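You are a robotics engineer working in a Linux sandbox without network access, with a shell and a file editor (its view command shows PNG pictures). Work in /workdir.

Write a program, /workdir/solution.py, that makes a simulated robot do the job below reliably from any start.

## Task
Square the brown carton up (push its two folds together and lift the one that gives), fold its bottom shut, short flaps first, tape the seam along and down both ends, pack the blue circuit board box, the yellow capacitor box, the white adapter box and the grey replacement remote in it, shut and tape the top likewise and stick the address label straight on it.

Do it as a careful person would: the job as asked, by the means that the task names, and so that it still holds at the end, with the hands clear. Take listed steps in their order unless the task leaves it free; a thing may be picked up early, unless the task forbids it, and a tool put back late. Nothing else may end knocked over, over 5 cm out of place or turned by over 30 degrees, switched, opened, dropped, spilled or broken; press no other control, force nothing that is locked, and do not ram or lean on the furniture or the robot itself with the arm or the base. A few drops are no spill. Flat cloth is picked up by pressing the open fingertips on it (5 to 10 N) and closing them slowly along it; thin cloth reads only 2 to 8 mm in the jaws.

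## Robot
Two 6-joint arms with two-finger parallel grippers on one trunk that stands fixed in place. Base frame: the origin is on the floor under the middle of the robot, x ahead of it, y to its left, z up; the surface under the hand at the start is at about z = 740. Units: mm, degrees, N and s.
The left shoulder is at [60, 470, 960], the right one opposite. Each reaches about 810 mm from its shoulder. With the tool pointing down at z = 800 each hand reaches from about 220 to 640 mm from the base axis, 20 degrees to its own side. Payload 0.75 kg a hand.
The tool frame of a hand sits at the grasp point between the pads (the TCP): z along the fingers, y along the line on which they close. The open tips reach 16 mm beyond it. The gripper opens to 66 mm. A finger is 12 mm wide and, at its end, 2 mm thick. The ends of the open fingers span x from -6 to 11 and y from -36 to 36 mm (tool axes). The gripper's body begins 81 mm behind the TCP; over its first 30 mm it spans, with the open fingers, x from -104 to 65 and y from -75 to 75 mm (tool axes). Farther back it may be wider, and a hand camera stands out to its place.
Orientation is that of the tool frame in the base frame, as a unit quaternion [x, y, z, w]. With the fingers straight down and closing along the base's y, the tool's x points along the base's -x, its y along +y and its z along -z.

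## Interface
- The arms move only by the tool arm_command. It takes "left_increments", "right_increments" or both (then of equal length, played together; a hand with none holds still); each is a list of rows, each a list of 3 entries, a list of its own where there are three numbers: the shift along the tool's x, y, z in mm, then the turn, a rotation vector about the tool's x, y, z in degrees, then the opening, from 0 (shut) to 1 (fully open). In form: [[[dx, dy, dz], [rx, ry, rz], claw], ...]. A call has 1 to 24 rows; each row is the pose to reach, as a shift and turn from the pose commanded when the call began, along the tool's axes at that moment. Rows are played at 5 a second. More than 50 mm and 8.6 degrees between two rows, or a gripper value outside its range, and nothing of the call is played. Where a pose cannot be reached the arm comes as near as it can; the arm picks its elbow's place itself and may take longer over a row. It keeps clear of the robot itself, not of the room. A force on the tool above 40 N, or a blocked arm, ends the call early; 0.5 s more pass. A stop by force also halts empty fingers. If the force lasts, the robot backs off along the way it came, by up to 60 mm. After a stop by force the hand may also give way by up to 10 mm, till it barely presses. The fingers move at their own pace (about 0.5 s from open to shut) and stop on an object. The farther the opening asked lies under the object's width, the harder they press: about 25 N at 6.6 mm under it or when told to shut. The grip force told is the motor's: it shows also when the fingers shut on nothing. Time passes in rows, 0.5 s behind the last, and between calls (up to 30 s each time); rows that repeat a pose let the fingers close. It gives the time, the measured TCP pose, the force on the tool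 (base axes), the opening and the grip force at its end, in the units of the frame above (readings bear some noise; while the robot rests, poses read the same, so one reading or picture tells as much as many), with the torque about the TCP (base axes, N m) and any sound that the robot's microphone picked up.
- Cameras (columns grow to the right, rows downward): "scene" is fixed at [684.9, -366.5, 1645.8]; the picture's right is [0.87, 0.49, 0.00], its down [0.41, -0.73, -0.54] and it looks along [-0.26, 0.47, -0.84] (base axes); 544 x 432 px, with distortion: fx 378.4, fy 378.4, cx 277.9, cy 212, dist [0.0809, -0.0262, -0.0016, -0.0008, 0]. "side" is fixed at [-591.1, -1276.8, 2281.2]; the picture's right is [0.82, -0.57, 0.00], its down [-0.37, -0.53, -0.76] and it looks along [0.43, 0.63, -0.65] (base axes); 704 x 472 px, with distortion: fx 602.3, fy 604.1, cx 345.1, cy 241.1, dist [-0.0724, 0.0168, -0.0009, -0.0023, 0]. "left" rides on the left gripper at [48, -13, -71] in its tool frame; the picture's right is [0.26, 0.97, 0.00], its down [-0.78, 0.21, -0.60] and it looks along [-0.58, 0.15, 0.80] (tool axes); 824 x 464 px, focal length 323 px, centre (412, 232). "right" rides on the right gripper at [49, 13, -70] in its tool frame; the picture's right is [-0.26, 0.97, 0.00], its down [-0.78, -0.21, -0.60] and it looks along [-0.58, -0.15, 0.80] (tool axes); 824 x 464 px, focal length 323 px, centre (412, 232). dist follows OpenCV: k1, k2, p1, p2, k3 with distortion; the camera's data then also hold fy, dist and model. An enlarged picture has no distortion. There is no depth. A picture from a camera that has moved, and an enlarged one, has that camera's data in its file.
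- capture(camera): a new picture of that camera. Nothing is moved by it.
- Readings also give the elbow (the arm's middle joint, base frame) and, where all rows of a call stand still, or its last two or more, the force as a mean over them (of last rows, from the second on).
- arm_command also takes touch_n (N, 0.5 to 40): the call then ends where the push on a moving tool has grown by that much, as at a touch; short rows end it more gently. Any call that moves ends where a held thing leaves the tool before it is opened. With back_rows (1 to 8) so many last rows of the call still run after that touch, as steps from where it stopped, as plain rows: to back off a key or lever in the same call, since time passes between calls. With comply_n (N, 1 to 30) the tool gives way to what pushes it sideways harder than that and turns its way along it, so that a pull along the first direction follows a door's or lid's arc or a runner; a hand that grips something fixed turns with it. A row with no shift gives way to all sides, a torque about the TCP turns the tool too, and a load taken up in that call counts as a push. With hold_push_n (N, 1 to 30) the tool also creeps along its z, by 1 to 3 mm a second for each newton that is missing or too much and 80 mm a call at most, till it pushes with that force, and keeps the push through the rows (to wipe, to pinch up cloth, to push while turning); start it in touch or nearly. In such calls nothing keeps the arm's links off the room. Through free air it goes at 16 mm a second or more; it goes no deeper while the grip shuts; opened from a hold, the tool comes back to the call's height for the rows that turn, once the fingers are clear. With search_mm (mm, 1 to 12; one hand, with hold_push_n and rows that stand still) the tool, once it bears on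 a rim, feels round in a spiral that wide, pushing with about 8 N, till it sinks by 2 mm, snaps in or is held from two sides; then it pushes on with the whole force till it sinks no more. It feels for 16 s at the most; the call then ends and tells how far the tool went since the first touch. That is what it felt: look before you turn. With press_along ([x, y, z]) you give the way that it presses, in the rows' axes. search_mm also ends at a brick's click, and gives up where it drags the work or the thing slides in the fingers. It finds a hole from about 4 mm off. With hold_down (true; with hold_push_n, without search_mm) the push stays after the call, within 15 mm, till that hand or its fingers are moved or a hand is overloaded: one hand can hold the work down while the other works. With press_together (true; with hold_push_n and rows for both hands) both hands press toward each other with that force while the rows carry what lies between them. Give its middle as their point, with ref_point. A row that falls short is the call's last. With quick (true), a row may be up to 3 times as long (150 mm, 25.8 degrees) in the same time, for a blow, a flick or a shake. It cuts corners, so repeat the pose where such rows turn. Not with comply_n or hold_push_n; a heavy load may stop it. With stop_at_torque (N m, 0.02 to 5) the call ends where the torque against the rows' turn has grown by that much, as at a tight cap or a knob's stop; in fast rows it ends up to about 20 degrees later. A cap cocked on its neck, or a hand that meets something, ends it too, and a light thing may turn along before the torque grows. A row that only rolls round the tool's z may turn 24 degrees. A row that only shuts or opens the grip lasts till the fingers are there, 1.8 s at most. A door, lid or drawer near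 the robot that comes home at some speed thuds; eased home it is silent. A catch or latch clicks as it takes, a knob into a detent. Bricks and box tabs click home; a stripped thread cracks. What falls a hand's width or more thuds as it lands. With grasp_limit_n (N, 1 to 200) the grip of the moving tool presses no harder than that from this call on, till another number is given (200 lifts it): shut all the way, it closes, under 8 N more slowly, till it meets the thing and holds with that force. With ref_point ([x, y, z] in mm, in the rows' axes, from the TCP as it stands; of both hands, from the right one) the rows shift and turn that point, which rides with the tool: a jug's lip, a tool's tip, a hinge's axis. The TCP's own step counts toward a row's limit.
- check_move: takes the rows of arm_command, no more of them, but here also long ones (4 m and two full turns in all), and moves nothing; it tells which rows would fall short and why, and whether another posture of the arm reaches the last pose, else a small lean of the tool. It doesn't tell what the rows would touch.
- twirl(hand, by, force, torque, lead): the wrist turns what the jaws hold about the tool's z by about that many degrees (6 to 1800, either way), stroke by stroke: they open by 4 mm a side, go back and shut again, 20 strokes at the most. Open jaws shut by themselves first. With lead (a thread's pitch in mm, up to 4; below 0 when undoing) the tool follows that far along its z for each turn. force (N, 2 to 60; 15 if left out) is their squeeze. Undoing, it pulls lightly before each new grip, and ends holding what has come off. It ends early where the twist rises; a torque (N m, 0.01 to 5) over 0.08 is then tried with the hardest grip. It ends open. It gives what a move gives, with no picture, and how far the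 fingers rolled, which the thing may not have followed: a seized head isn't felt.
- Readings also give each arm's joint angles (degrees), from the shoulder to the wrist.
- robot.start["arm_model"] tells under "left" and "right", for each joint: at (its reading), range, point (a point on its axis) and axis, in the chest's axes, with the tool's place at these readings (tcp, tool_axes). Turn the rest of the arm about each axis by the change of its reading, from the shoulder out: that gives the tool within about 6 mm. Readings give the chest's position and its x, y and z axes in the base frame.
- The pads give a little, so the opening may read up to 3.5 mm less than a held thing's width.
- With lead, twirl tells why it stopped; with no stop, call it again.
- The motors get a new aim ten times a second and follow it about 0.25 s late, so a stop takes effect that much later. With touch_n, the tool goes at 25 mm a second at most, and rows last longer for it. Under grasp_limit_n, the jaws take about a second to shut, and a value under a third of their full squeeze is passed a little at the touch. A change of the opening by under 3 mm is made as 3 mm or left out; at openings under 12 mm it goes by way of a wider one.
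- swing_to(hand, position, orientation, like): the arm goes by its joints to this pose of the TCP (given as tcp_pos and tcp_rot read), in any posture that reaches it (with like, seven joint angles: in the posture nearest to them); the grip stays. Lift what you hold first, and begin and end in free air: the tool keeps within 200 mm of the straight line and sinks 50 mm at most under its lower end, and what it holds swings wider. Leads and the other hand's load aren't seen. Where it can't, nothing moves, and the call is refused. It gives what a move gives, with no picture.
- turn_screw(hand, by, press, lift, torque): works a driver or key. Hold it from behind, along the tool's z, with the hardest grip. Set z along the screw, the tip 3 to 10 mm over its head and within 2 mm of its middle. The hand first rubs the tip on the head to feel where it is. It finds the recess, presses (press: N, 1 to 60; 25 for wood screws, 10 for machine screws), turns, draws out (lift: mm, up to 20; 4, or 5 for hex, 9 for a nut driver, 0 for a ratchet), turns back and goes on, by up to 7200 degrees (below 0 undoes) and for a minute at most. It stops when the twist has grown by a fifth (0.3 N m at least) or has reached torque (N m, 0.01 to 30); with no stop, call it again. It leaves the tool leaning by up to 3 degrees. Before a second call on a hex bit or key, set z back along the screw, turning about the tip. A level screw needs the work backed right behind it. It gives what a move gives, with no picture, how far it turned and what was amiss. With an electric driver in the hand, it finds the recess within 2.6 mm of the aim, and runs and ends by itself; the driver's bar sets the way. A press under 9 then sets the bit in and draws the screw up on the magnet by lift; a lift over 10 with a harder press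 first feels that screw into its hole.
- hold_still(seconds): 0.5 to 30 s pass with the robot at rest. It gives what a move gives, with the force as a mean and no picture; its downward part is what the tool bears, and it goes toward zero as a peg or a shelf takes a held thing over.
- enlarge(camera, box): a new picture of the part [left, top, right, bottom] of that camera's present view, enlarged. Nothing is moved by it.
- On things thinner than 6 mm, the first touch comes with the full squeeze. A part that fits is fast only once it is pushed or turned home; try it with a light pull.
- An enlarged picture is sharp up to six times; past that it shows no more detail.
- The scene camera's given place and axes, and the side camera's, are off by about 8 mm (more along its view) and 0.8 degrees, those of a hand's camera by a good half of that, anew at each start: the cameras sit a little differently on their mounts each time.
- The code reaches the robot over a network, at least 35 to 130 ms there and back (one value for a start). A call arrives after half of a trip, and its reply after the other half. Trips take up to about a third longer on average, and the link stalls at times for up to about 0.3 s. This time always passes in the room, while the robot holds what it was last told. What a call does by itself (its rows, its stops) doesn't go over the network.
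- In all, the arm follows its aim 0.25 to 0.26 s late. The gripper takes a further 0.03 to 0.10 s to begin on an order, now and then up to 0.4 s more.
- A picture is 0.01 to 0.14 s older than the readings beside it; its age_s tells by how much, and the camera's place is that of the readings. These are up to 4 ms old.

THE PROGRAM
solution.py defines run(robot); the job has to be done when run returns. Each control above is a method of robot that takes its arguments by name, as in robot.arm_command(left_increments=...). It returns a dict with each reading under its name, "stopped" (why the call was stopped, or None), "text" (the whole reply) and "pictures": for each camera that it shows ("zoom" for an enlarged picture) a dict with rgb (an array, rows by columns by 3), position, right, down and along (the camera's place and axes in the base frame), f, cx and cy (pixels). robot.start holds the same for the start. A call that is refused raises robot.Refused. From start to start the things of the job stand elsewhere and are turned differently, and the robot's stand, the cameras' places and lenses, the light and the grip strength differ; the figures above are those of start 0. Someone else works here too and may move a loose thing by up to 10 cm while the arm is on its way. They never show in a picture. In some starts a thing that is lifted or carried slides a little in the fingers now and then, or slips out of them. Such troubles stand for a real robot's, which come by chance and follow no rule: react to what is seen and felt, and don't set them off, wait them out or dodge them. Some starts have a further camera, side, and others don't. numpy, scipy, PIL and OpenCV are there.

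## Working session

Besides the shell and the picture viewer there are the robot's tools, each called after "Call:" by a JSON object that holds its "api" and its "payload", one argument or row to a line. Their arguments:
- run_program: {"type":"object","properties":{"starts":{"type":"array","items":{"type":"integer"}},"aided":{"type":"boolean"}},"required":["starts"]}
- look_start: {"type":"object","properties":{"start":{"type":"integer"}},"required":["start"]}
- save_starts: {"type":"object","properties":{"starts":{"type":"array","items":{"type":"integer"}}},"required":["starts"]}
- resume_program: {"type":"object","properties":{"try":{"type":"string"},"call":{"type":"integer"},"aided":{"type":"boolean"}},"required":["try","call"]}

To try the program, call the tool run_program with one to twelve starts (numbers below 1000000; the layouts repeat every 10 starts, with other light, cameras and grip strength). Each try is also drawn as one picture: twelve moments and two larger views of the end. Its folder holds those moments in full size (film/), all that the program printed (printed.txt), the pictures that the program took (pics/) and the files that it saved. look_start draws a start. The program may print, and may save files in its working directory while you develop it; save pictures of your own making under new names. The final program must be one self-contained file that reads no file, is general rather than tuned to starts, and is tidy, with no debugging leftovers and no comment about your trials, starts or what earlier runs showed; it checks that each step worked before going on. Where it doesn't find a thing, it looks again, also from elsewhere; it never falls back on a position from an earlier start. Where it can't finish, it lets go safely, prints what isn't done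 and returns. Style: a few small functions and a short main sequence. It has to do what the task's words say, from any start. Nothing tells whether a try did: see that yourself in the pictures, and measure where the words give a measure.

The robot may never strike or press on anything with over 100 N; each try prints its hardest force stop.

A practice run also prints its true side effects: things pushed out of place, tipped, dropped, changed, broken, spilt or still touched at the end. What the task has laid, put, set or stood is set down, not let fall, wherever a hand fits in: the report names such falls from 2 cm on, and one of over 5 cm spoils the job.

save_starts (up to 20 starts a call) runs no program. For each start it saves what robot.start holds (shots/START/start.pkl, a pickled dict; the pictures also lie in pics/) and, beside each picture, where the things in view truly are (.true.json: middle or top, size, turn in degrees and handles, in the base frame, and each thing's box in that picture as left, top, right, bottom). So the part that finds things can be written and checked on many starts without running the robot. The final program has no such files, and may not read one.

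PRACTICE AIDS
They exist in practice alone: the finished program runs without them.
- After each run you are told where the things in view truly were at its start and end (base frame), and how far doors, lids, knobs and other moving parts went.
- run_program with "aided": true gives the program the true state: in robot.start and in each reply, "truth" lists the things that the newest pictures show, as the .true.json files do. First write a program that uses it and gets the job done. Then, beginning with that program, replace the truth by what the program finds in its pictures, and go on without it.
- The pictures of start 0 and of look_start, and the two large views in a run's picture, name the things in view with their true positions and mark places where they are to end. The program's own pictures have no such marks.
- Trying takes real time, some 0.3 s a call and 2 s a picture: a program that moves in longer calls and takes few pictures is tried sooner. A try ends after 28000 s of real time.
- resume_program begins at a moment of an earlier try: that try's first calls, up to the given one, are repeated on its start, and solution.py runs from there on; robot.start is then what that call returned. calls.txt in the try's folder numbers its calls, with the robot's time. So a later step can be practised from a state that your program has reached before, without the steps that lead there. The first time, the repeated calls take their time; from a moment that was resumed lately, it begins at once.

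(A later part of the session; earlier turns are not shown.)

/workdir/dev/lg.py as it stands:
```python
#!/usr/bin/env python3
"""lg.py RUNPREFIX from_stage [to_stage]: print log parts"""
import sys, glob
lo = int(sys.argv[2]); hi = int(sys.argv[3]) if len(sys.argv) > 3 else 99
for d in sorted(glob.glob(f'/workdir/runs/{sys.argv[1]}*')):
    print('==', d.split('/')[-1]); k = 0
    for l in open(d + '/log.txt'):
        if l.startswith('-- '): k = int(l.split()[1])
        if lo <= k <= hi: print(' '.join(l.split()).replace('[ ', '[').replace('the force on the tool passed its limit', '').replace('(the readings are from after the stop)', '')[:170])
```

```bash
cd /workdir/dev; ls; wc -l src/*; ./lg.py 071_start15 17 18 | head -150
```

```text
ana1.py
ana2.py
ba.py
ba2.py
ba3.py
c1.py
cal.py
cal2.py
cal3.py
cal4.py
cal5.py
crop.py
dbg.py
des.py
dry.py
dry2.py
e1.py
e10.py
e11.py
e12.py
e13.py
e2.py
e3.py
e4.py
e5.py
e6.py
e7.py
e8.py
e9.py
ed.py
fakes.py
g1.py
g2.py
g3.py
g4.py
gunfit.py
gunfit2.py
lay.py
lg.py
lib.py
lib1.py
mk.py
mk.sh
mk2.py
mont.py
off.py
off2.py
raw.py
s1.py
s2.py
sh.py
src
src_067
src_068
steps.py
t1.py
t2.py
vis.py
x1.py
x2.py
x3.py
x4.py
zm.py
  334 src/1_base.py
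  135 src/2_see.py
  144 src/3_find.py
  125 src/4_gun.py
  346 src/5_carton.py
   81 src/6_tape.py
  210 src/7_pack.py
   78 src/8_main.py
 1453 total
== 071_start15
-- 17 fold_sides
95 1463s box [404.9 -58.1 -25.4 91.7 72.4 67.7 -43.4 -48.9] q0.87 3 | c[374 -128 792]y155t90 rt72 lt74 w89 rb90 lb90 bt-47 ft-48 bb90 fb90
96 1484s wedge l:e[3 5 -2]F[1 5 5]w0 r:e[-1 -7 -12]F[-10 -13 2]w65 c[372 -132 792]y156t90 bt-62 lt111 rt109 w89 bb90 fb90 lb90 rb90
97 1488s l68 l:e[-3 3 1]F[-10 20 25]w0 r:e[4 -3 -8]F[-1 -7 -1]w66 c[369 -140 792]y152t90 bt53 w89 rt109 lt107 bb90 fb90 rb90 lb90
98 1499s both l:e[-4 -2 0]F[-2 2 18]w0 r:e[-3 -4 -11]F[-6 -3 6]w0 c[369 -142 792]y152t90 bt90 w89 lt90 rt90 ft-68 fb90 bb90
-- 18 tape
99 1542s box [401.4 -79.1 -27.3 91.5 91.6 84.4 49.4 3.8] q0.85 3 | c[369 -142 792]y152t90 bt50 w89 lt86 rt88 ft-49 fb90 bb90 lb90
100 1557s straddle l:e[-2 7 -5]F[-8 1 30]w47 c[369 -142 792]y152t90 rt90 w89 bt90 rb90 ft-49 bb90 fb90 lt90
101 1567s gun [20.6 -180.9 893.1 20. ] q0.95 2 | red ta[22 -179 862]y20.0t0
102 1576s lift l:e[-1 7 -4]F[-5 2 27]w46 ROLLER[-158 -201 42] lean90 tilt90 yaw-118 c[369 -142 792]y152t90 rt90 w89 red ta[20 -177 891]y19.0t0 bt90 rb90 ft-49 bb90 fb90
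103 1586s held [-191.2 32. -1.6 -0.8 -0.1 -0.6] q0.96 1 | red ta[329 -371 1058]y-112.0t51
104 1590s held [-191.6 31. 1.4 1.4 -0.7 -1.2] q0.98 1 | red ta[546 -157 1008]y-14.0t94
105 1593s near l:e[-2 7 -5]F[-4 3 25]w46 r:e[-1 0 -3]F[-3 -2 -4]w22 ROLLER[136 -3 -57] lean12 tilt-1 yaw2 c[369 -143 792]y152t90 rt90 w89 bt90 rb90 ft-49 bb90 fb90
106 1599s far l:e[-1 8 -5]F[-3 3 24]w46 r:e[-4 6 9]F[11 5 2]w23 ROLLER[112 6 2] lean22 tilt-2 yaw3 c[369 -143 792]y152t90 rt90 w89 bt90 rb90 ft-49 bb90 fb90
TXT 1606.3 heard: snap
107 1606s along l:e[-1 8 -5]F[-4 2 25]w46 r:e[0 -2 2]F[6 4 7]w22 ROLLER[32 0 5] lean26 tilt-2 yaw3 c[369 -143 792]y152t90 rt90 w89 bt90 rb90 ft-49 bb90 fb90
108 1606s held [-194.3 31.7 0.6 1.7 0. 1.4] q0.98 1 | red ta[414 -89 1004]y-21.0t92
109 1629s held [-194.5 30.8 -0.1 1.6 1.7 0.7] q0.98 1 | red ta[200 23 981]y-24.0t92
110 1634s edge l:e[0 2 1]F[1 -1 20]w0 r:e[-1 1 -3]F[-2 2 -8]w22 ROLLER[-134 -7 -18] lean58 tilt0 yaw1 c[369 -142 792]y152t90 bt90 w89 lt90 rt90 bb90 lb90 fb90
111 1635s touch l:e[0 2 1]F[2 -2 20]w0 r:e[-3 1 -1]F[-4 12 -6]w22 ROLLER[-126 -6 -20] lean57 tilt-0 yaw2 c[369 -142 792]y152t90 bt90 w89 lt90 rt90 bb90 lb90 fb90
112 1636s press l:e[0 2 1]F[2 -2 20]w0 r:e[0 1 2]F[-5 -7 -3]w23 ROLLER[-126 -7 -21] lean55 tilt0 yaw1 c[369 -142 792]y152t90 bt90 w89 lt90 rt90 bb90 lb90 fb90
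113 1638s down l:e[1 2 1]F[2 -2 20]w0 r:e[-1 2 2]F[-7 5 0]w23 ROLLER[-127 -5 -49] lean55 tilt0 yaw1 c[369 -143 792]y152t90 bt90 w89 lt90 rt90 bb90 lb90 fb90
114 1646s cut l:e[-1 1 1]F[0 -1 20]w0 r:e[3 3 7]F[0 11 -5]w23 ROLLER[-139 0 -46] lean16 tilt-1 yaw4 c[369 -143 792]y152t90 bt90 w89 lt90 rt90 bb90 lb90 fb90
115 1660s held [-201.9 31.8 -2.6 -1.1 6.1 -0.1] q0.98 1 | red ta[19 -175 955]y22.0t7
116 1667s laid l:e[1 -1 5]F[3 -4 -2]w0 c[369 -143 792]y152t90 bt50 red ta[21 -178 861]y20.0t0 lt86 w89 rt88 ft-48 bb90 lb90
117 1671s gun [20.2 -179.7 893.4 20.5] q0.97 2 | red ta[21 -178 862]y20.0t0
118 1687s box [401.1 -80.9 -26.5 90.3 82.1 55.2 49.2 87.3] q0.87 3 | c[369 -143 792]y152t90 ft-48 bt50 w89 lt86 fb90 rt88
tape [-25.7 -9.8 -1.2 8. ]
119 1687s tape [0.] q0.00 1 |
tape [-1. -0.5 -0.3 9.9]
120 1694s tape [0.] q0.00 1 |
tape [-0.2 -0.1 0.1 4.8]
121 1699s tape [0.] q0.00 1 |
RAISE the tape is not seen all along the seam and down both ends ['_run_module_as_main', '_run_code', 'tape']
tape: the tape is not seen all along the seam and down both ends
WITHDRAW 1709.8
122 1710s mishap l:e[-4 1 7]F[6 -2 0]w66 blue c[404 -73 757]y61.0t0 yellow[470 -104 762]y60.0t0 white [342 -39 764]y-118.0t0 grey r[405 -82 789]y152.0t2 addres[654 465 81
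123 1720s box [401.7 -80.6 -26.6 91.1 85.5 86.2 49.6 4.5] q0.86 3 | c[369 -143 792]y152t90 bt50 rt88 w89
124 1753s box [401.9 -68.2 -24.4 91. 84.1 82.5 48.7 4. ] q0.86 3 | c[372 -132 792]y155t90 bt49 w89 rt88 lt86 ft-48 bb90 rb90 lb90 fb90
125 1767s straddle l:e[-1 7 -4]F[-8 6 27]w48 c[372 -132 792]y155t90 rt90 w89 bt90 rb90 ft-48 bb90 fb90 lt90
126 1777s gun [19.9 -179.9 893.5 20.4] q0.95 2 | red ta[21 -178 862]y20.0t0
127 1786s lift l:e[-2 6 -5]F[-6 6 26]w47 ROLLER[-165 -202 39] lean89 tilt89 yaw92 c[373 -132 792]y155t90 rt90 w89 red ta[20 -176 891]y19.0t1 bt90 rb90 ft-48 bb90 fb90
128 1796s held [-192.8 31.9 -1.2 -0.6 0.5 -0.5] q0.95 1 | red ta[330 -369 1056]y-112.0t51
129 1800s held [-193.2 31.3 1.8 1.1 -0.5 -1.1] q0.98 1 | red ta[552 -138 1012]y-10.0t94
130 1804s near l:e[-1 6 -4]F[-6 7 25]w47 r:e[0 0 -3]F[8 4 -5]w22 ROLLER[136 -3 -58] lean12 tilt-1 yaw4 c[373 -132 792]y155t90 rt90 w89 bt90 rb90 ft-48 bb90 fb90
131 1809s far l:e[-1 6 -4]F[-5 7 25]w47 r:e[1 0 2]F[13 3 -1]w23 ROLLER[122 1 -1] lean23 tilt-2 yaw2 c[373 -132 792]y155t90 rt90 bt90 rb90 w89 ft-48 bb90 fb90 lt90
132 1816s along l:e[-1 6 -5]F[-6 6 26]w47 r:e[0 -2 -2]F[5 2 7]w23 ROLLER[47 -1 6] lean30 tilt-3 yaw1 c[373 -132 792]y155t90 rt90 w89 bt90 rb90 ft-48 bb90 fb90
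133 1816s held [-196.3 32.9 0.2 1.4 1.3 5.5] q0.98 1 | red ta[418 -80 1003]y-19.0t93
TXT 1824.7 heard: snap
134 1839s held [-197.7 30.8 -0.3 1.8 4.1 0.5] q0.98 1 | red ta[198 23 978]y-21.0t92
135 1844s edge l:e[-1 2 1]F[-2 5 22]w0 r:e[-1 0 -2]F[-1 -1 -9]w22 ROLLER[-132 -10 -17] lean58 tilt1 yaw1 c[373 -132 792]y155t90 bt90 w89 lt90 rt90 bb90 lb90 fb90
136 1845s touch l:e[-1 2 1]F[-2 5 21]w0 r:e[-4 3 1]F[-3 11 -6]w22 ROLLER[-127 -8 -19] lean57 tilt1 yaw2 c[373 -132 792]y155t90 bt90 w89 lt90 rt90 bb90 lb90 fb90
137 1846s press l:e[-1 2 1]F[-1 3 19]w0 r:e[0 0 4]F[-4 -7 -2]w23 ROLLER[-126 -7 -21] lean55 tilt0 yaw1 c[373 -132 792]y155t90 bt90 w89 lt90 rt90 bb90 lb90 fb90
138 1848s down l:e[0 2 1]F[-1 4 19]w0 r:e[-1 2 4]F[-6 4 0]w23 ROLLER[-127 -7 -47] lean55 tilt1 yaw2 c[373 -133 792]y155t90 bt90 w89 lt90 rt90 bb90 lb90 fb90
139 1856s cut l:e[0 2 1]F[-2 5 20]w0 r:e[2 3 9]F[0 11 -5]w23 ROLLER[-138 0 -45] lean16 tilt-1 yaw3 c[373 -133 792]y155t90 bt90 w89 lt90 rt90 bb90 lb90 fb90
140 1870s held [-200.7 32.1 -3.4 -0.9 5.2 0.8] q0.98 1 | red ta[15 -175 958]y22.0t6
141 1877s laid l:e[1 -4 5]F[3 -2 -2]w0 c[373 -133 792]y155t90 bt50 red ta[21 -175 861]y21.0t0 lt86 w89 rt88 ft-48 bb90 lb90
142 1881s gun [20.3 -177. 893.2 21. ] q0.97 2 | red ta[21 -175 862]y21.0t0
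143 1897s box [402.6 -70.2 -24. 90.6 79.6 53.2 49.1 91.6] q0.88 3 | c[373 -133 792]y155t90 bt50 ft-48 w89 lt86 fb90 rt88
tape [-32.8 -9.5 -1.1 8.9]
144 1897s tape [0.] q0.00 1 |
tape [-1.4 -0.7 -0.3 4.6]
145 1904s tape [0.] q0.00 1 |
tape [-0.3 -0.2 -0. 3.2]
146 1910s tape [0.] q0.00 1 |
RAISE the tape is not seen all along the seam and down both ends ['_run_module_as_main', '_run_code', 'tape']
tape: the tape is not seen all along the seam and down both ends
WITHDRAW 1920.4
147 1920s mishap l:e[-4 1 6]F[6 -2 0]w66 blue c[405 -62 757]y64.0t0 yellow[473 -91 762]y63.0t0 white [342 -31 764]y-116.0t0 grey r[407 -72 789]y154.0t2 addres[654 465 815
148 1931s box [402.9 -69.4 -24.7 91.1 86.8 93.7 49.4 3.1] q0.86 3 | c[373 -133 792]y155t90 bt50 rt88 w89
149 1946s straddle l:e[-1 8 -4]F[-4 4 26]w46 c[373 -133 792]y155t90 rt90 w89 bt90 rb90 ft-48 bb90 fb90 lt90
150 1956s gun [19.9 -176.7 893.3 21.2] q0.95 2 | red ta[21 -175 862]y21.0t0
151 1965s lift l:e[-1 7 -5]F[-4 5 27]w46 ROLLER[-167 -196 38] lean89 tilt89 yaw94 c[373 -133 792]y155t90 rt90 w89 red ta[20 -175 890]y21.0t1 bt90 rb90 ft-48 bb90 fb90
152 1974s held [-193.2 32.3 -0.8 -0.4 0.1 -0.4] q0.96 1 | red ta[327 -370 1055]y-112.0t51
153 1979s held [-192.9 31.2 1.9 1.6 -0.8 -1.1] q0.98 1 | red ta[549 -138 1011]y-11.0t94
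154 1982s near l:e[-1 7 -4]F[-5 4 26]w46 r:e[-1 0 -3]F[6 3 -6]w22 ROLLER[137 -4 -58] lean12 tilt-1 yaw3 c[373 -133 792]y155t90 rt90 w89 bt90 rb90 ft-48 bb90 fb90
155 1988s far l:e[-1 7 -4]F[-4 4 27]w46 r:e[1 0 -3]F[15 2 -4]w23 ROLLER[124 -2 -7] lean23 tilt-1 yaw2 c[373 -133 792]y155t90 rt90 bt90 rb90 w89 ft-48 bb90 fb90 lt90
156 1996s along l:e[-1 7 -4]F[-4 3 26]w46 r:e[0 -3 -2]F[6 4 8]w23 ROLLER[49 -2 6] lean31 tilt-2 yaw3 c[373 -133 792]y155t90 rt90 w89 bt90 rb90 ft-48 bb90 fb90
157 1996s held [-195.8 33. -0. 1.5 1.6 5.8] q0.98 1 | red ta[419 -81 1003]y-19.0t92
TXT 2004.4 heard: snap
158 2019s held [-198.4 31.1 -0.2 1.9 3.4 0.5] q0.98 1 | red ta[199 22 978]y-22.0t92
159 2023s edge l:e[1 2 2]F[-4 6 22]w0 r:e[0 0 -2]F[-1 -1 -9]w22 ROLLER[-130 -8 -16] lean58 tilt1 yaw1 c[373 -134 792]y155t90 bt90 w89 lt90 rt90 bb90 lb90 fb90
160 2025s touch l:e[1 2 2]F[-3 7 20]w0 r:e[-3 1 -1]F[-4 11 -6]w22 ROLLER[-127 -4 -21] lean56 tilt0 yaw1 c[373 -134 792]y155t90 bt90 w89 lt90 rt90 bb90 lb90 fb90
161 2026s press l:e[1 2 2]F[-2 3 18]w0 r:e[1 -1 1]F[-4 -4 -4]w23 ROLLER[-126 -6 -23] lean55 tilt0 yaw1 c[374 -134 792]y155t90 bt90 w89 lt90 rt90 bb90 lb90 fb90
162 2028s down l:e[2 2 2]F[0 2 21]w0 r:e[0 1 2]F[-7 4 -1]w23 ROLLER[-127 -5 -50] lean55 tilt0 yaw1 c[374 -134 792]y155t90 bt90 w89 lt90 rt90 bb90 lb90 fb90
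163 2036s cut l:e[1 2 2]F[-1 2 20]w0 r:e[4 2 9]F[0 10 -5]w23 ROLLER[-137 0 -46] lean15 tilt-1 yaw2 c[374 -134 792]y155t90 bt90 w89 lt90 rt90 bb90 lb90 fb90
164 2050s held [-202.9 31.8 -1.6 -0.9 6.7 0.3] q0.98 1 | red ta[19 -175 952]y22.0t8
165 2057s laid l:e[1 -1 4]F[3 -3 -2]w0 c[374 -134 792]y155t90 bt50 red ta[22 -177 861]y20.0t0 lt86 w89 rt87 ft-48 bb90 lb90
166 2061s gun [20.5 -179. 893.1 20.7] q0.96 2 | red ta[22 -177 862]y20.0t0
167 2077s box [402.9 -71.7 -23.8 90.3 79.2 60.9 49.3 88. ] q0.88 3 | c[374 -134 792]y155t90 bt50 ft-48 w89 lt86 fb90 rt87
tape [-30. -9.5 -1.2 6.5]
168 2077s tape [0.] q0.00 1 |
tape [-1.1 -0.8 -0.2 7.8]
169 2084s tape [0.] q0.00 1 |
tape [-0.3 -0.1 0. 11.5]
170 2090s tape [0.] q0.00 1 |
RAISE the tape is not seen all along the seam and down both ends ['_run_module_as_main', '_run_code', 'tape']
tape: the tape is not seen all along the seam and down both ends
WITHDRAW 2100.2
171 2100s mishap l:e[-3 2 6]F[5 -2 1]w66 blue c[405 -63 757]y64.0t0 yellow[473 -91 762]y63.0t0 white [342 -33 764]y-115.0t0 grey r[407 -73 789]y155.0t2 addres[654 465 815
172 2110s box [403.4 -70.3 -24.2 90.8 85.3 92.3 49.9 2.7] q0.86 3 | c[374 -134 792]y155t90 bt50 w89 rt87
173 2125s straddle l:e[-1 7 -5]F[-5 4 23]w46 c[374 -134 792]y155t90 rt90 w89 bt90 rb90 ft-48 bb90 fb90 lt90
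174 2135s gun [20.5 -179.2 893.8 20.7] q0.95 2 | red ta[22 -177 862]y20.0t0
175 2144s lift l:e[-1 7 -5]F[-4 6 26]w46 ROLLER[-167 -198 37] lean88 tilt89 yaw146 c[374 -134 792]y155t90 rt90 w89 red ta[20 -176 889]y20.0t1 bt90 rb90 ft-48 bb90 fb90
176 2153s held [-193. 32.2 -1.7 -0.8 1.3 -0.6] q0.95 1 | red ta[330 -371 1055]y-112.0t52
177 2158s held [-192.6 31.2 0.5 1.5 0.5 -1.1] q0.98 1 | red ta[552 -139 1008]y-11.0t94
178 2161s near l:e[-1 7 -5]F[-5 6 24]w46 r:e[0 0 -2]F[1 -1 -1]w22 ROLLER[137 -1 -58] lean12 tilt-1 yaw2 c[374 -135 792]y155t90 rt90 w90 bt90 rb90 ft-48 bb90 fb90
179 2167s far l:e[-1 6 -5]F[-5 6 24]w46 r:e[2 -2 -4]F[17 3 -4]w23 ROLLER[125 -1 -11] lean23 tilt-1 yaw3 c[374 -135 792]y155t90 rt90 bt90 rb90 w90 ft-48 bb90 fb90 lt90
180 2175s along l:e[-1 6 -5]F[-5 4 25]w46 r:e[-1 -2 -3]F[6 4 8]w23 ROLLER[52 -1 7] lean32 tilt-1 yaw5 c[374 -135 792]y155t90 rt90 w90 bt90 rb90 ft-48 bb90 fb90
181 2175s held [-197.5 31.9 -0.1 -0.4 2.3 7. ] q0.98 1 | red ta[421 -81 1003]y-19.0t91
TXT 2182.8 heard: snap
182 2198s held [-199. 30.4 -1. 1.1 3.4 0.6] q0.98 1 | red ta[199 17 976]y-22.0t92
183 2202s edge l:e[1 2 2]F[-4 5 21]w0 r:e[0 0 -4]F[1 0 -10]w22 ROLLER[-132 -7 -18] lean58 tilt0 yaw1 c[374 -135 792]y155t90 bt90 w90 lt90 rt90 bb90 lb90 fb90
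184 2203s touch l:e[1 2 2]F[-2 4 20]w0 r:e[-3 2 -1]F[-3 11 -6]w22 ROLLER[-127 -8 -20] lean57 tilt-0 yaw1 c[374 -135 792]y155t90 bt90 w90 lt90 rt90 bb90 lb90 fb90
185 2204s press l:e[1 2 2]F[-2 3 19]w0 r:e[1 1 2]F[-3 -6 -4]w23 ROLLER[-127 -6 -22] lean55 tilt-1 yaw0 c[374 -135 792]y155t90 bt90 w90 lt90 rt90 bb90 lb90 fb90
186 2207s down l:e[0 2 2]F[-2 3 19]w0 r:e[1 2 4]F[-7 4 -1]w23 ROLLER[-126 -6 -47] lean55 tilt-0 yaw1 c[374 -135 792]y155t90 bt90 w90 lt90 rt90 bb90 lb90 fb90
187 2214s cut l:e[0 2 2]F[-2 4 20]w0 r:e[4 2 8]F[0 10 -4]w23 ROLLER[-138 -1 -44] lean15 tilt-1 yaw2 c[374 -135 792]y155t90 bt90 w90 lt90 rt90 bb90 lb90 fb90
188 2229s held [-200.6 31.7 -5.1 -1.1 4.1 0.8] q0.98 1 | red ta[17 -174 959]y23.0t6
189 2235s laid l:e[3 -2 7]F[2 -2 -2]w0 c[374 -136 792]y155t90 bt50 red ta[18 -177 861]y21.0t0 lt87 w90 rt87 ft-48 bb90 lb90
190 2239s gun [17. -179. 893.4 21.5] q0.96 2 | red ta[18 -177 862]y21.0t0
191 2256s box [403.8 -73. -23.8 90.6 97.6 59.4 49.6 87.7] q0.88 3 | c[374 -136 792]y155t90 bt50 ft-48 w90 lt87 fb90 rt87
tape [-30.2 -9.4 -1.2 7.4]
192 2256s tape [0.] q0.00 1 |
tape [-1.1 -0.8 -0.1 4.4]
193 2263s tape [0.] q0.00 1 |
tape [-0.3 -0.2 0.1 8.9]
194 2269s tape [0.] q0.00 1 |
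RAISE the tape is not seen all along the seam and down both ends ['_run_module_as_main', '_run_code', 'tape']
tape: the tape is not seen all along the seam and down both ends
WITHDRAW 2279.8
195 2280s mishap l:e[-3 1 7]F[5 -2 1]w66 blue c[406 -65 757]y64.0t0 yellow[474 -93 762]y63.0t0 white [343 -35 764]y-116.0t0 grey r[408 -75 789]y155.0t2 addres[654 465 815
RAISE given up ['_run_module_as_main', '_run_code']
TROUBLE at stage 18 2290.1 given up
```

```bash
cd /workdir/dev; cat src/5_carton.py
```

```text
# ---------------------------------------------------------------- squaring the carton

OPEN, SHUT, SPLAYED = (0,) * 4, (90,) * 4, (-30, -30, -45, -45)
FLAT_PLACE, SQUARE_PLACE = vec(440, 125), vec(440, 35)
WORK_PLACE, PACK_PLACE, LABEL_PLACE = vec(402, -62, -25), vec(388, 26, -20), vec(450, 125, 0)    # x, y and heading
ON_LEGS, UPRIGHT = TABLE + 177, TABLE + 102                                                      # heights of the rim


def see_lying(bot, shear, doubt, height_doubt=1):
    """The middle of the wall that the carton lies on, the direction of its left fold, its opening and its seen height."""
    def shape(v):
        C = turn(Z * (v[3] - 180)) @ turn(X * 90)
        return carton_shape(v[:3] + C @ heading(v[4]) * 75 + Z * 2.5, C, v[4], OPEN, OPEN)
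    for _ in tries('the carton is not seen lying on the table', 2):
        views = views_of(bot, vec(440, 80, 790), 280)
        guesses = box(range(320, 561, 40), range(-40, 321, 40), [TABLE], (70, 90, 110), [shear])
        v, quality = cover(views, shape, guesses, (20, 20, height_doubt, 8, doubt))
        seen('lying', v, quality, views, shape(v))
        if quality > 0.6:
            return vec(v[0], v[1], TABLE), heading(v[3]), v[4], v[2]
        rest(bot)


def level_bench(bot):
    """The flat carton, with nothing of its colour beside it, tells the height of the bench."""
    bot.level(see_lying(bot, 2, 0.5, 4)[3] - TABLE)


def lay_out_flat(bot):
    """Slide the flat carton under the left fingertips to where both its folds are free."""
    for _ in tries('the flat carton does not slide', 4):
        c, u = see_lying(bot, 2, 0.5)[:2]
        if norm(c[:2] - FLAT_PLACE) < 22:
            return c, u
        first, last = (tips(vec(*point, TABLE + 12), leaning(-u, 10), 1, -Z * 9) for point in (c[:2], FLAT_PLACE))
        bot.travel('left', lifted(first, 20))
        bot.settle('left')
        bot.go('left', first, step=6)
        bot.go('left', last, step=15)
        bot.go('left', lifted(last, 5), lifted(last, 60))
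        rest(bot)


def edges(point, toward, lean, push=None):
    """Open fingertips whose heels are level with a point and whose leading edges are over it."""
    R = leaning(toward, lean)
    return tips(point + Z * 12 * sin(lean) + R[:, 0] * 6, R, 0.8, push)


def fold_stop(c, u, shear, force=0, down=0):
    """The left fingertips on the table with their edges in the left fold, leaning as far as the wall needs."""
    return edges(c + u * 107 + Z * 4 * (down == 0), -u, max(17, shear - 43), -u * force - Z * down)


def open_carton(bot):
    """Push the two folds together and lift the right one, which gives."""
    def lifter(shear, force, down=0):
        below = np.interp(shear, (20, 60), (0, 9))
        fold = c - u * (107 + 150 * cos(shear)) + Z * (150 * sin(shear) - 5 - below)
        return edges(fold, u, lean, u * force - Z * down)

    def raising(*angles):
        forces = np.interp(angles, (7, 10, 20, 45), (14 + k, 19 + k, 14 + k, 8))
        bot.both(*[(fold_stop(c, u, a, force, 4 + k), lifter(a, force)) for a, force in zip(angles, forces)], step=6)

    for k in tries('the flat carton does not open', 6):
        if see_lying(bot, 15, 20)[2] > 15:
            return
        (c, u), lean = lay_out_flat(bot), (32, 6)[k % 2]
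        right, c = lifter(2, 0, 3), c + u * 11
        left, right = fold_stop(c, u, 2, 0, 6), right._replace(p=right.p - u * 12)
        bot.travel('left', lifted(left, 20))
        bot.travel('right', lifted(right, 20))
        bot.settle('left', 'right')
        bot.both((left, right), (left, lifter(2, 1, 3)), (fold_stop(c, u, 2, 13 + k, 5 + k), lifter(2, 13 + k, 2)), step=4)
        probe('push')
        raising(7, 8, 10, 10, 20, 30, 42)
        probe('lift')
        gives = norm(np.subtract(*[p + R @ (-6, 0, TIP) for p, R in map(bot.pose, SHOULDER)])) < 358
        if gives:
            raising(*range(48, 85, 6))
            probe('up')
        bot.go('right', *[lifted(lifter(a, 0), 0) for a in (range(80, 29, -10) if gives else (20, 4))], step=15)
        left, right = bot.arm['left'].p, bot.arm['right'].p
        bot.both((Way(left + u * 10 + Z * 15), Way(right - u * 30 + Z * 10)), (Way(left + u * 20 + Z * 150), Way(right - u * 70 + Z * 120)))
        rest(bot)


def fork(c, u, shear, force=0, down=0, bite=20, back=0):
    """The open right jaws astride the raised fold, one fingertip on the wall below it; at a bite of 36 the other is on top."""
    z, up, wall = u * cos(55) - Z * sin(55), u * sin(55) + Z * cos(55), Z * sin(shear) - u * cos(shear)
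    fold, slope = c - u * 112 + Z * 2 + wall * 150, max(shear, 55)
    lower = fold + (u * cos(slope) - Z * sin(slope)) * bite / sin(max(shear, 90))
    push = (u * sin(shear) + Z * cos(shear)) * force - wall * down
    return tips(lower + up * JAWS / 2 - z * back, frame(z, np.cross(up, z)), 1, push)


def square_carton(bot):
    """The walls spring back, so they are held well past square until they stay square."""
    for _ in tries('the carton does not stay square', 5):
        c, u, shear, _ = see_lying(bot, 60, 25)
        if shear > 86:
            return c, u, shear
        left, right = fold_stop(c + u * 14, u, shear), fork(c - u * 15, u, shear)
        bot.travel('right', fork(c - u * 15, u, shear, back=70))
        bot.travel('left', lifted(left, 25))
        bot.settle('left', 'right')
        bot.both((left, right), (fold_stop(c, u, shear), fork(c, u, shear)), step=8)
        c, u = vec(*SQUARE_PLACE, TABLE), Y
        bot.both((fold_stop(c, u, shear + 5, 3), fork(c, u, shear + 5, 3)), step=12, swing=3)
        bot.both(*[(fold_stop(c, u, a, force), fork(c, u, a, force, force * 0.8))
                   for a in np.linspace(shear + 5, 88, 14) for force in [min(10, (a - shear) / 3)]])
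        probe('88')
        bot.go('right', fork(c, u, 88, 10, 18, 36), step=5)
        probe('90')
        bot.shift('left', u * 20 + Z * 8, u * 120 + Z * 150)
        bot.go('right', *[fork(c, u, a, 9, np.interp(a, (100, 135), (18, 10)), 36) for a in range(93, 136, 3)])
        probe('135')
        bot.wait(75)
        bot.go('right', *[fork(c, u, a, bite=36) for a in range(130, 79, -5)], fork(c, u, 80, back=60))
        rest(bot)


class Box:
    """The standing carton: x runs to its far end, y to its left side, and heights count from the rim."""

    def __init__(self, place, rim, flaps=None, quality=None):
        self.place, self.rim, self.flaps, self.quality = place, rim, flaps, quality
        self.axes = turn(Z * place[2])
        self.x, self.y = self.axes.T[:2]

    def at(self, x, y, z):
        return vec(*self.place[:2], self.rim) + self.axes @ (x, y, z)

    def poke(self, x, y, z, toward, lean, claw=0, push=None):
        return tips(self.at(x, y, z), leaning(heading(self.place[2] + toward), lean), claw, push)

    def flap(self, k, angle, radius, off, aside=0):
        """A point off the outer face of a flap, and the direction from there into the flap."""
        out = (X, -X, Y, -Y)[k]
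        along, face = Z * cos(angle) - out * sin(angle), out * cos(angle) + Z * sin(angle)
        point = (out * 110 if k < 2 else out * 75 + Z * 4) + along * radius + face * off + np.cross(Z, out) * aside
        return point, -self.axes @ face


def fit_box(bot, *flaps):
    """The standing carton about where it was left, given one or more guesses at the angles of its upper flaps."""
    def shape(v):
        return carton_shape(vec(v[0], v[1], bot.rim - HEIGHT / 2), turn(Z * v[2]), v[3], v[4:], OPEN if bot.rim == ON_LEGS else SHUT)
    views = views_of(bot, vec(*bot.place[:2], bot.rim - 30), 240)
    v, quality = cover(views, shape, [(*bot.place, 90, *angles) for angles in flaps], (30, 30, 10, 3, 15, 15, 15, 15))
    seen('box', v, quality, views, shape(v))
    return Box(v[:3], bot.rim, v[4:], quality)


def see_box(bot, *flaps):
    for _ in tries('the carton is not seen standing', 2):
        rest(bot)
        box = fit_box(bot, *flaps)
        if box.quality > 0.6:
            bot.place = box.place
            return box


def tip_up(bot):
    """Pinch the upper bottom flap and tip the carton onto its top flaps; it sags, so the hand turns on past upright."""
    def holding(share, angle, height, back=0):
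        place = start + (WORK_PLACE + (*heading(WORK_PLACE[2] + 90)[:2] * 76, 0) - start) * share
        C = turn(Z * place[2]) @ turn(X * (90 - angle))
        return Way(vec(*place[:2], TABLE + height) + C @ ((-55, 0, 48) - pinch[:, 2] * back), C @ pinch)

    pinch = frame(X * sin(35) - Z * cos(35), -X)
    for _ in tries('the carton cannot be pinched'):
        c, u, shear = square_carton(bot)
        start = vec(*(c - u * 152 * cos(shear) + np.cross(Z, u) * 50)[:2], azimuth(-u))
        bot.travel('left', holding(0, 0, 173, 80)._replace(claw=1))
        bot.settle('left')
        bot.go('left', holding(0, 0, 153, 60), holding(0, 0, 153), Way(claw=0), Way(), Way(), Way(), step=15)
        probe('pinch')
        if bot.width('left') > 0.8:
            break
        bot.go('left', Way(claw=1), Way(), holding(0, 0, 173, 80))
    bot.go('left', *[holding(angle / 120, angle, min(153 + angle * 2, 243)) for angle in range(10, 121, 10)], step=20, swing=4)
    probe('hang')
    bot.go('left', holding(1, 120, 186), holding(1, 90, 184), step=10, swing=3)
    probe('level')
    bot.go('left', holding(1, 90, 176), Way(claw=0.8), Way(), Way(), step=4)
    bot.go('left', holding(1, 90, 200, 80))
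    rest(bot)


def stand_up(bot):
    for _ in tries('the carton does not stand', 4):
        box = fit_box(bot, OPEN)
        if box.quality > 0.8 and max(abs(box.flaps)) < 45:
            return
        tip_up(bot)


# ---------------------------------------------------------------- flaps

def splay(bot, box, flaps, hands, to):
    """Bend two facing flaps outward, out of the hands' way; hands are each one's lean, its heading and its roll."""
    def at(angle, force=0, height=0):
        ways = []
        for k, (lean, toward, roll) in zip(flaps, hands):
            point, inward = box.flap(k, -angle, 52, np.interp(angle, (0, 60), (-16, -5)))
            R = box.axes @ frame(leaning(heading(toward), lean)[:, 2], heading(roll))
            ways.append(tips(box.at(*point) + Z * height, R, 0, -inward * force))
        return ways
    start = min(-8, -max(box.flaps[list(flaps)]))
    for side, way in zip(SHOULDER, at(start, 0, 36)):
        bot.travel(side, way, box.rim + 125)
    bot.settle('left', 'right')
    bot.both(*[at(angle, np.interp(angle, (0, 50), (0, 6))) for angle in np.linspace(start, to, 11)], step=12)
    probe('splay')
    bot.both(at(to * 0.7, 0, 5), at(to * 0.45, 0, 15), at(to * 0.45, 0, 90))


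def open_top(bot):
    for _ in tries('the top flaps do not stay open', 6):
        box = put_box(bot, PACK_PLACE, OPEN, (0, 0, -40, -40), SPLAYED)
        if max(box.flaps[2:]) > -25:
            splay(bot, box, (2, 3), ((38, -35, -110), (15, 90, 120)), 100)
        elif max(box.flaps[:2]) > -12:
            splay(bot, box, (1, 0), ((15, -55, 180), (33, 65, -135)), 70)
        else:
            return


def fold_ends(bot):
    """Press both short flaps in past square, as far as there is room, and keep them there until they take a set."""
    def at(angle, off=6, height=0, force=0):
        (near, inward), (far, inward2) = (box.flap(k, angle, 49, off, aside) for k, aside in ((1, 27), (0, 36)))
        lean = np.interp(angle - height, (20, 85), (38, 20))
        return box.poke(*near + Z * height, -55, 23, push=inward * force), box.poke(*far + Z * height, 100, lean, push=inward2 * force)
    flaps, to = (OPEN, 145) if bot.rim == ON_LEGS else (SPLAYED, 120)
    box = put_box(bot, WORK_PLACE, flaps)
    start = min(*box.flaps[:2], 0) - 5
    for side, way in zip(SHOULDER, at(start, 32, 40)):
        bot.travel(side, way, box.rim + 105)
    bot.settle('left', 'right')
    bot.both(at(start, 32), *[at(angle, force=np.interp(angle - start, (20, 70), (0, 7))) for angle in np.linspace(start, to, 16)], step=12)
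    probe('ends')
    folded = all(bot.pose(side)[0][2] < way.p[2] for side, way in zip(SHOULDER, at(102)))
    bot.wait(90 if folded else 0)
    bot.both(at(100, 11), at(70, 16), at(45, 21), at(45, 21, 55))
    if not folded:
        raise Trouble('a short flap has jammed')


def press_sides(bot, box, wedged):
    """Press both long flaps shut until they take a set; False if they jam.

    Where the short flaps still stand too high, the right jaws wedge them down until the left flap is over them.
    """
    def wedge(z, claw, push=None):
        return box.poke(0, -0.3 * z, z, 90, 25, claw, push)

    def at(k, angle, off=6, height=0, force=0, down=0):
        point, inward = box.flap(k, angle, 48, off)
        lean = 58 if wedged and k == 2 else 48
        return box.poke(*point + Z * height, -65 if k == 2 else 125, lean, push=inward * force - Z * down)

    def sweep(k, first, last, down=0):
        return [at(k, angle, force=np.interp(angle - starts[k - 2], (10, 70), (0, 9)), down=np.interp(angle, (20, 60), (0, down)))
                for angle in np.linspace(first, last, 14)]

    starts = box.flaps[2:] - 8
    bot.travel('left', at(2, starts[0], 30, 30), box.rim + 105)
    bot.travel('right', wedge(60, 0.6) if wedged else at(3, starts[1], 30, 30), box.rim + 105)
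    bot.settle('left', 'right')
    if wedged:
        bot.go('right', wedge(12, 0.6), Way(claw=1), Way(), step=10)
        bot.go('right', wedge(-22, 1, -Z * 6), step=4)
        probe('wedge')
        bot.both((at(2, starts[0], 25), Way()), *[(way, Way(push=-way.push * (1, 1, 0) - Z * 6)) for way in sweep(2, starts[0], 68, 5)], step=10)
        probe('l68')
        bot.go('right', wedge(-22, 0.3), Way(), wedge(90, 0.3), step=15)
        bot.go('left', *sweep(2, 68, 90, 5)[::3], step=10)
        bot.go('right', Way(bot.arm['right'].p - box.y * 120 + Z * 30, claw=0), at(3, starts[1], 35, 50), at(3, starts[1], 25))
        bot.go('right', *sweep(3, starts[1], 90, 3), step=10)
    else:
        bot.both((at(2, starts[0], 25), at(3, starts[1], 25)), *zip(sweep(2, starts[0], 90, 3), sweep(3, starts[1], 90, 3)), step=10)
    probe('both')
    folded = all(bot.pose(side)[0][2] < at(k, 70).p[2] for side, k in zip(SHOULDER, (2, 3)))
    bot.wait(30 if folded else 0)
    bot.both((at(2, 60, 16), at(3, 60, 16)), (at(2, 30, 40, 70), at(3, 30, 40, 70)))
    return folded


def fold_sides(bot):
    for k in tries('a long flap has jammed', 2):
        box = put_box(bot, WORK_PLACE, (88, 88, 0, 0) if bot.rim == ON_LEGS else (70, 70, -40, -40))
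        if press_sides(bot, box, k > 0 or bot.rim == UPRIGHT):
            return


# ---------------------------------------------------------------- carrying

def clamp(box, z, roll, pitch, gap=0, force=0):
    """Both hands' open fingertips on the long walls, rolled about the line between them."""
    return [tips(box.at(0, side * (78 + gap), z), box.axes @ turn(Y * (roll + 20 * (side < 0))) @ frame(-side * Y, Z)
                 @ turn(-Y * pitch * np.sign(cos(roll))), 1, -side * box.y * force) for side in (1, -1)]


def close_in(bot, box, z, roll):
    for side, way in zip(SHOULDER, clamp(box, z + 40, roll, 15, 70)):
        bot.travel(side, way)
    bot.both(clamp(box, z, roll, 15, 50), clamp(box, z, roll, 15, 12))
    bot.settle('left', 'right')
    bot.both(clamp(box, z, roll, 15, 0, 12), step=4)


def draw_back(bot, box):
    bot.both(clamp(box, -42, -180, 15, 15), step=5)
    bot.both(clamp(box, -22, -180, 15, 80))


def turn_over(bot):
    if bot.rim == UPRIGHT:
        return
    box = put_box(bot, WORK_PLACE, SHUT)
    close_in(bot, box, -61, 0)
    bot.both(clamp(box, 4, 0, 15, 0, 12), step=10)
    bot.both(*[clamp(Box(box.place + (PACK_PLACE - box.place) * k, box.rim), 4, -180 * k, 15 * abs(1 - 2 * k), 0, 12)
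               for k in np.linspace(0, 1, 13)])
    probe('over')
    box, bot.place, bot.rim = Box(PACK_PLACE, UPRIGHT), PACK_PLACE, UPRIGHT
    bot.both(clamp(box, -20, -180, 15, 0, 12), step=15)
    bot.both(clamp(box, -42, -180, 15, 0, 12), step=4)
    draw_back(bot, box)


def put_box(bot, place, *flaps):
    """The carton as it is seen to stand, after carrying it to its place if it was off."""
    for _ in tries('the carton cannot be carried to its place', 4):
        box = see_box(bot, *flaps)
        if norm(box.place[:2] - place[:2]) < 18 and abs(box.place[2] - place[2]) < 6:
            return box
        close_in(bot, box, -42, -180)
        goal, z, bot.place = Box(place, bot.rim), -32 if bot.rim == ON_LEGS else -42, place
        bot.both(*[clamp(*at, -180, 15, 0, 12) for at in ((box, z), (goal, z), (goal, -42))], step=8, swing=3)
        draw_back(bot, goal)
```

```bash
cd /workdir/dev; for s in 10 11 12 13 14 16 17 18 19; do ./lg.py 071_start$s 17 17 | cut -c1-220; done; cat sh.py; ls ../runs 2>/dev/null | tail; ls ..
```

```text
== 071_start10
-- 17 fold_sides
93 1459s box [404.3 -60. -25.4 91.9 67.3 71. -41.9 -43.4] q0.89 3 | c[373 -131 792]y155t90 rt72 lt74 w89 lb90 rb90 bt-46 ft-48 bb90 fb90
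94 1480s wedge l:e[-6 -3 -5]F[-1 0 2]w0 r:e[-6 -4 -10]F[-6 -9 2]w65 c[371 -128 792]y155t90 bt-46 lt109 rt108 w89 fb90 bb90 lb90 ft-48
95 1484s l68 l:e[-9 -2 -11]F[-4 6 12]w0 r:e[-5 -1 -9]F[-2 -3 0]w65 c[373 -125 793]y156t90 bt83 lt108 rt108 w89 fb90 bb90 ft-48 lb90
96 1496s both l:e[-5 -4 -2]F[-1 2 18]w0 r:e[-5 -1 -2]F[-4 -3 15]w0 c[373 -124 792]y155t90 bt90 ft90 rt90 w89 lt90 bb90 fb90
== 071_start11
-- 17 fold_sides
94 1467s box [403.4 -59.6 -25.3 92.2 69.9 68.8 -42. -42.9] q0.94 3 | c[367 -127 792]y155t90 rt72 lt74 w89 lb90 rb90 bt-47 ft-47 bb90 fb90
95 1487s wedge l:e[2 0 1]F[-2 7 5]w0 r:e[0 -6 -12]F[-9 -12 2]w65 c[364 -135 792]y156t90 bt-56 lt111 rt109 w89 bb90 fb90 lb90 rb90
96 1492s l68 l:e[-2 5 1]F[-10 26 24]w0 r:e[4 -4 -11]F[-4 -12 1]w64 c[366 -137 792]y155t90 bt58 w89 rt109 lt108 bb90 fb90 rb90 lb90
97 1503s both l:e[-8 -4 0]F[-3 2 18]w0 r:e[-4 -5 -15]F[-7 -5 6]w0 c[367 -141 792]y154t90 bt90 rt90 w89 lt90 ft-73 fb90 bb90 rb90
== 071_start12
-- 17 fold_sides
96 1501s box [402.6 -61.5 -25.8 92.6 68.7 70.3 -42.3 -46.4] q0.87 3 | c[365 -131 792]y155t90 rt72 lt74 w88 rb90 lb90 bt-46 ft-47 bb90 fb90
97 1521s wedge l:e[-1 2 -3]F[0 0 2]w0 r:e[-2 -3 -9]F[-5 -9 2]w64 c[364 -125 792]y155t90 bt-46 lt108 rt107 fb90 w88 bb90 ft-47 lb90 rb90
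98 1525s l68 l:e[-9 2 -15]F[-4 5 8]w0 r:e[-1 1 -7]F[-2 -4 3]w64 c[366 -122 792]y156t90 bt90 lt106 rt106 w88 fb90 bb90 ft-47 lb90 rb90
99 1537s both l:e[-2 1 0]F[-2 2 16]w0 r:e[-3 1 -1]F[-4 -4 15]w0 c[366 -122 792]y156t90 bt90 ft90 rt90 w88 lt90 bb90 fb90
== 071_start13
-- 17 fold_sides
96 1479s box [401.5 -61.3 -26. 92.3 77.6 67.5 -43.5 -44. ] q0.90 3 | c[364 -135 792]y154t90 rt72 lt74 w88 lb90 rb90 bt-46 bb90 ft-46 fb90
97 1498s wedge l:e[2 3 -2]F[1 4 5]w0 r:e[-3 -8 -11]F[-8 -11 3]w65 c[361 -140 792]y155t90 bt-60 lt108 rt108 w88 fb90 bb90 lb90 rb90 ft-46
98 1502s l68 l:e[-5 4 -1]F[-11 22 22]w0 r:e[1 -4 -9]F[-4 -10 0]w64 c[357 -147 792]y151t90 bt54 w88 rt109 lt106 bb90 fb90 rb90 lb90
99 1513s both l:e[-4 -1 -1]F[-3 4 18]w0 r:e[-6 -5 -13]F[-6 -6 6]w0 c[355 -150 792]y150t90 bt90 w88 lt90 rt90 ft-68 fb90 bb90
== 071_start14
-- 17 fold_sides
94 1437s box [400.9 -60.8 -25.9 92.5 70.4 71.7 -42.4 -43.7] q0.92 3 | c[369 -128 792]y155t90 rt72 lt74 w88 rb90 lb90 bt-45 ft-47 bb90 fb90
95 1457s wedge l:e[1 2 -1]F[3 3 5]w0 r:e[-3 -8 -10]F[-8 -13 3]w65 c[366 -137 792]y156t90 bt-60 lt109 rt108 w88 bb90 fb90 lb90 rb90
96 1462s l68 l:e[-2 3 1]F[-12 25 23]w0 r:e[1 -5 -8]F[-3 -11 1]w65 c[366 -142 792]y154t90 bt54 w88 rt109 lt105 bb90 fb90 rb90 lb90
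97 1473s both l:e[-4 -3 0]F[-2 1 18]w0 r:e[-8 -4 -11]F[-6 -5 5]w0 c[368 -146 792]y154t90 bt90 w88 lt90 ft-67 fb90 bb90 rb90
== 071_start16
-- 17 fold_sides
93 1485s box [402.5 -61.8 -26.2 92. 68.7 70.5 -43.2 -42.1] q0.87 3 | c[368 -137 792]y154t90 rt72 lt74 w88 lb90 rb90 ft-47 bt-46 bb90 fb90
94 1505s wedge l:e[1 3 -4]F[3 4 6]w0 r:e[-4 -5 -13]F[-6 -11 4]w65 c[364 -146 792]y155t90 bt-59 lt109 rt108 w88 bb90 fb90 lb90 rb90
95 1510s l68 l:e[-3 5 -2]F[-10 21 22]w0 r:e[0 -2 -10]F[-2 -10 -1]w64 c[366 -144 792]y154t90 bt62 rt108 lt107 w88 bb90 fb90 rb90 lb90
STOP 1521.6 stopped in row 15 (right hand):  at 40 N ; the command
96 1523s both l:e[1 1 -1]F[1 1 2]w0 r:e[-1 -3 -1]F[-9 -8 1]w0 c[400 -100 792]y157t90 ft14 bt88 rt90 lt90 w89 fb90 bb90 rb90
== 071_start17
-- 17 fold_sides
102 1569s box [403.8 -60.7 -26.6 92.2 73. 71.3 -42.4 -45.5] q0.86 3 | c[367 -131 792]y155t90 rt72 lt74 w89 rb90 lb90 bt-45 ft-47 bb90 fb90
103 1590s wedge l:e[0 2 -2]F[2 5 5]w0 r:e[-5 -8 -13]F[-10 -13 2]w65 c[363 -139 792]y156t90 bt-58 lt111 rt109 w89 bb90 fb90 lb90 rb90
104 1594s l68 l:e[-4 5 -1]F[-9 20 22]w0 r:e[-1 -3 -10]F[-2 -8 0]w63 c[364 -137 792]y155t90 bt62 lt107 rt107 w89 bb90 fb90 lb90 rb90
105 1605s both l:e[-2 2 -4]F[-2 8 19]w0 r:e[-7 -9 -1]F[-18 -28 24]w0 c[386 -101 792]y156t90 ft38 bt90 rt90 lt90 w89 bb90 fb90 rb90
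== 071_start18
-- 17 fold_sides
100 1536s box [396.8 -57.8 -27.2 92.3 72.9 80.9 -42.6 -46.7] q0.88 3 | c[369 -129 792]y154t90 rt72 lt74 w88 rb90 lb90 bt-45 fb90 ft-48 bb90
101 1557s wedge l:e[-1 3 -1]F[2 2 5]w0 r:e[-2 -6 -8]F[-5 -8 2]w64 c[367 -137 792]y156t90 bt-60 lt108 rt107 w88 bb90 fb90 lb90 rb90
102 1562s l68 l:e[-3 8 -3]F[-10 23 21]w0 r:e[2 -3 -5]F[-4 -10 1]w64 c[365 -146 792]y154t90 bt51 w88 rt107 lt106 bb90 fb90 rb90 lb90
103 1573s both l:e[-3 1 0]F[-3 2 19]w0 r:e[-2 -4 -10]F[-6 -3 5]w0 c[365 -151 792]y154t90 bt90 w88 rt90 lt90 ft-65 fb90 bb90
== 071_start19
-- 17 fold_sides
97 1449s box [402.3 -58.2 -26.7 91.5 71.7 69.5 -41.8 -44. ] q0.88 3 | c[370 -133 792]y154t90 rt72 lt74 w89 rb90 lb90 bt-46 ft-47 bb90 fb90
98 1469s wedge l:e[-3 0 -5]F[-1 -1 2]w0 r:e[-3 -2 -9]F[-6 -9 4]w65 c[367 -133 792]y155t90 bt-46 lt108 rt107 w89 bb90 fb90 lb90 rb90 ft-47
99 1474s l68 l:e[-1 5 -3]F[-8 19 20]w0 r:e[-1 -1 -10]F[-4 -10 1]w65 c[369 -131 792]y154t90 bt68 lt109 rt107 w89 bb90 fb90 lb90 rb90 ft-47
100 1485s both l:e[-2 1 -3]F[-3 5 18]w0 r:e[-6 -4 3]F[-17 -23 25]w0 c[387 -99 792]y155t90 ft45 bt90 rt90 lt90 w89 bb90 fb90 rb90
#!/usr/bin/env python3
"""sh.py RUN height k1 k2 ...: montage of the debug pictures k of a run"""
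import sys, glob, cv2, numpy as np
d = sorted(glob.glob(f'/workdir/runs/{sys.argv[1]}*'))[0]; h = int(sys.argv[2]); ims = []
for k in sys.argv[3:]:
    for f in glob.glob(f'{d}/{int(k):03d}_*.jpg'):
        im = cv2.imread(f); im = cv2.resize(im, (im.shape[1] * h // im.shape[0], h), interpolation=cv2.INTER_AREA); cv2.putText(im, f.split('/')[-1][:-4], (3, 14), 0, .5, (0, 255, 255), 1); ims.append(im)
rows = [[]]
for im in ims:
    if sum(i.shape[1] for i in rows[-1]) + im.shape[1] > 1650 and rows[-1]: rows.append([])
    rows[-1].append(im)
rows = [np.hstack(r) for r in rows]; w = max(r.shape[1] for r in rows)
cv2.imwrite('/tmp/m.png', np.vstack([np.pad(r, ((0, 0), (0, w - r.shape[1]), (0, 0))) for r in rows]))
071_start10
071_start11
071_start12
071_start13
071_start14
071_start15
071_start16
071_start17
071_start18
071_start19
__pycache__
dev
pics
runs
shots
solution.py
start0
```

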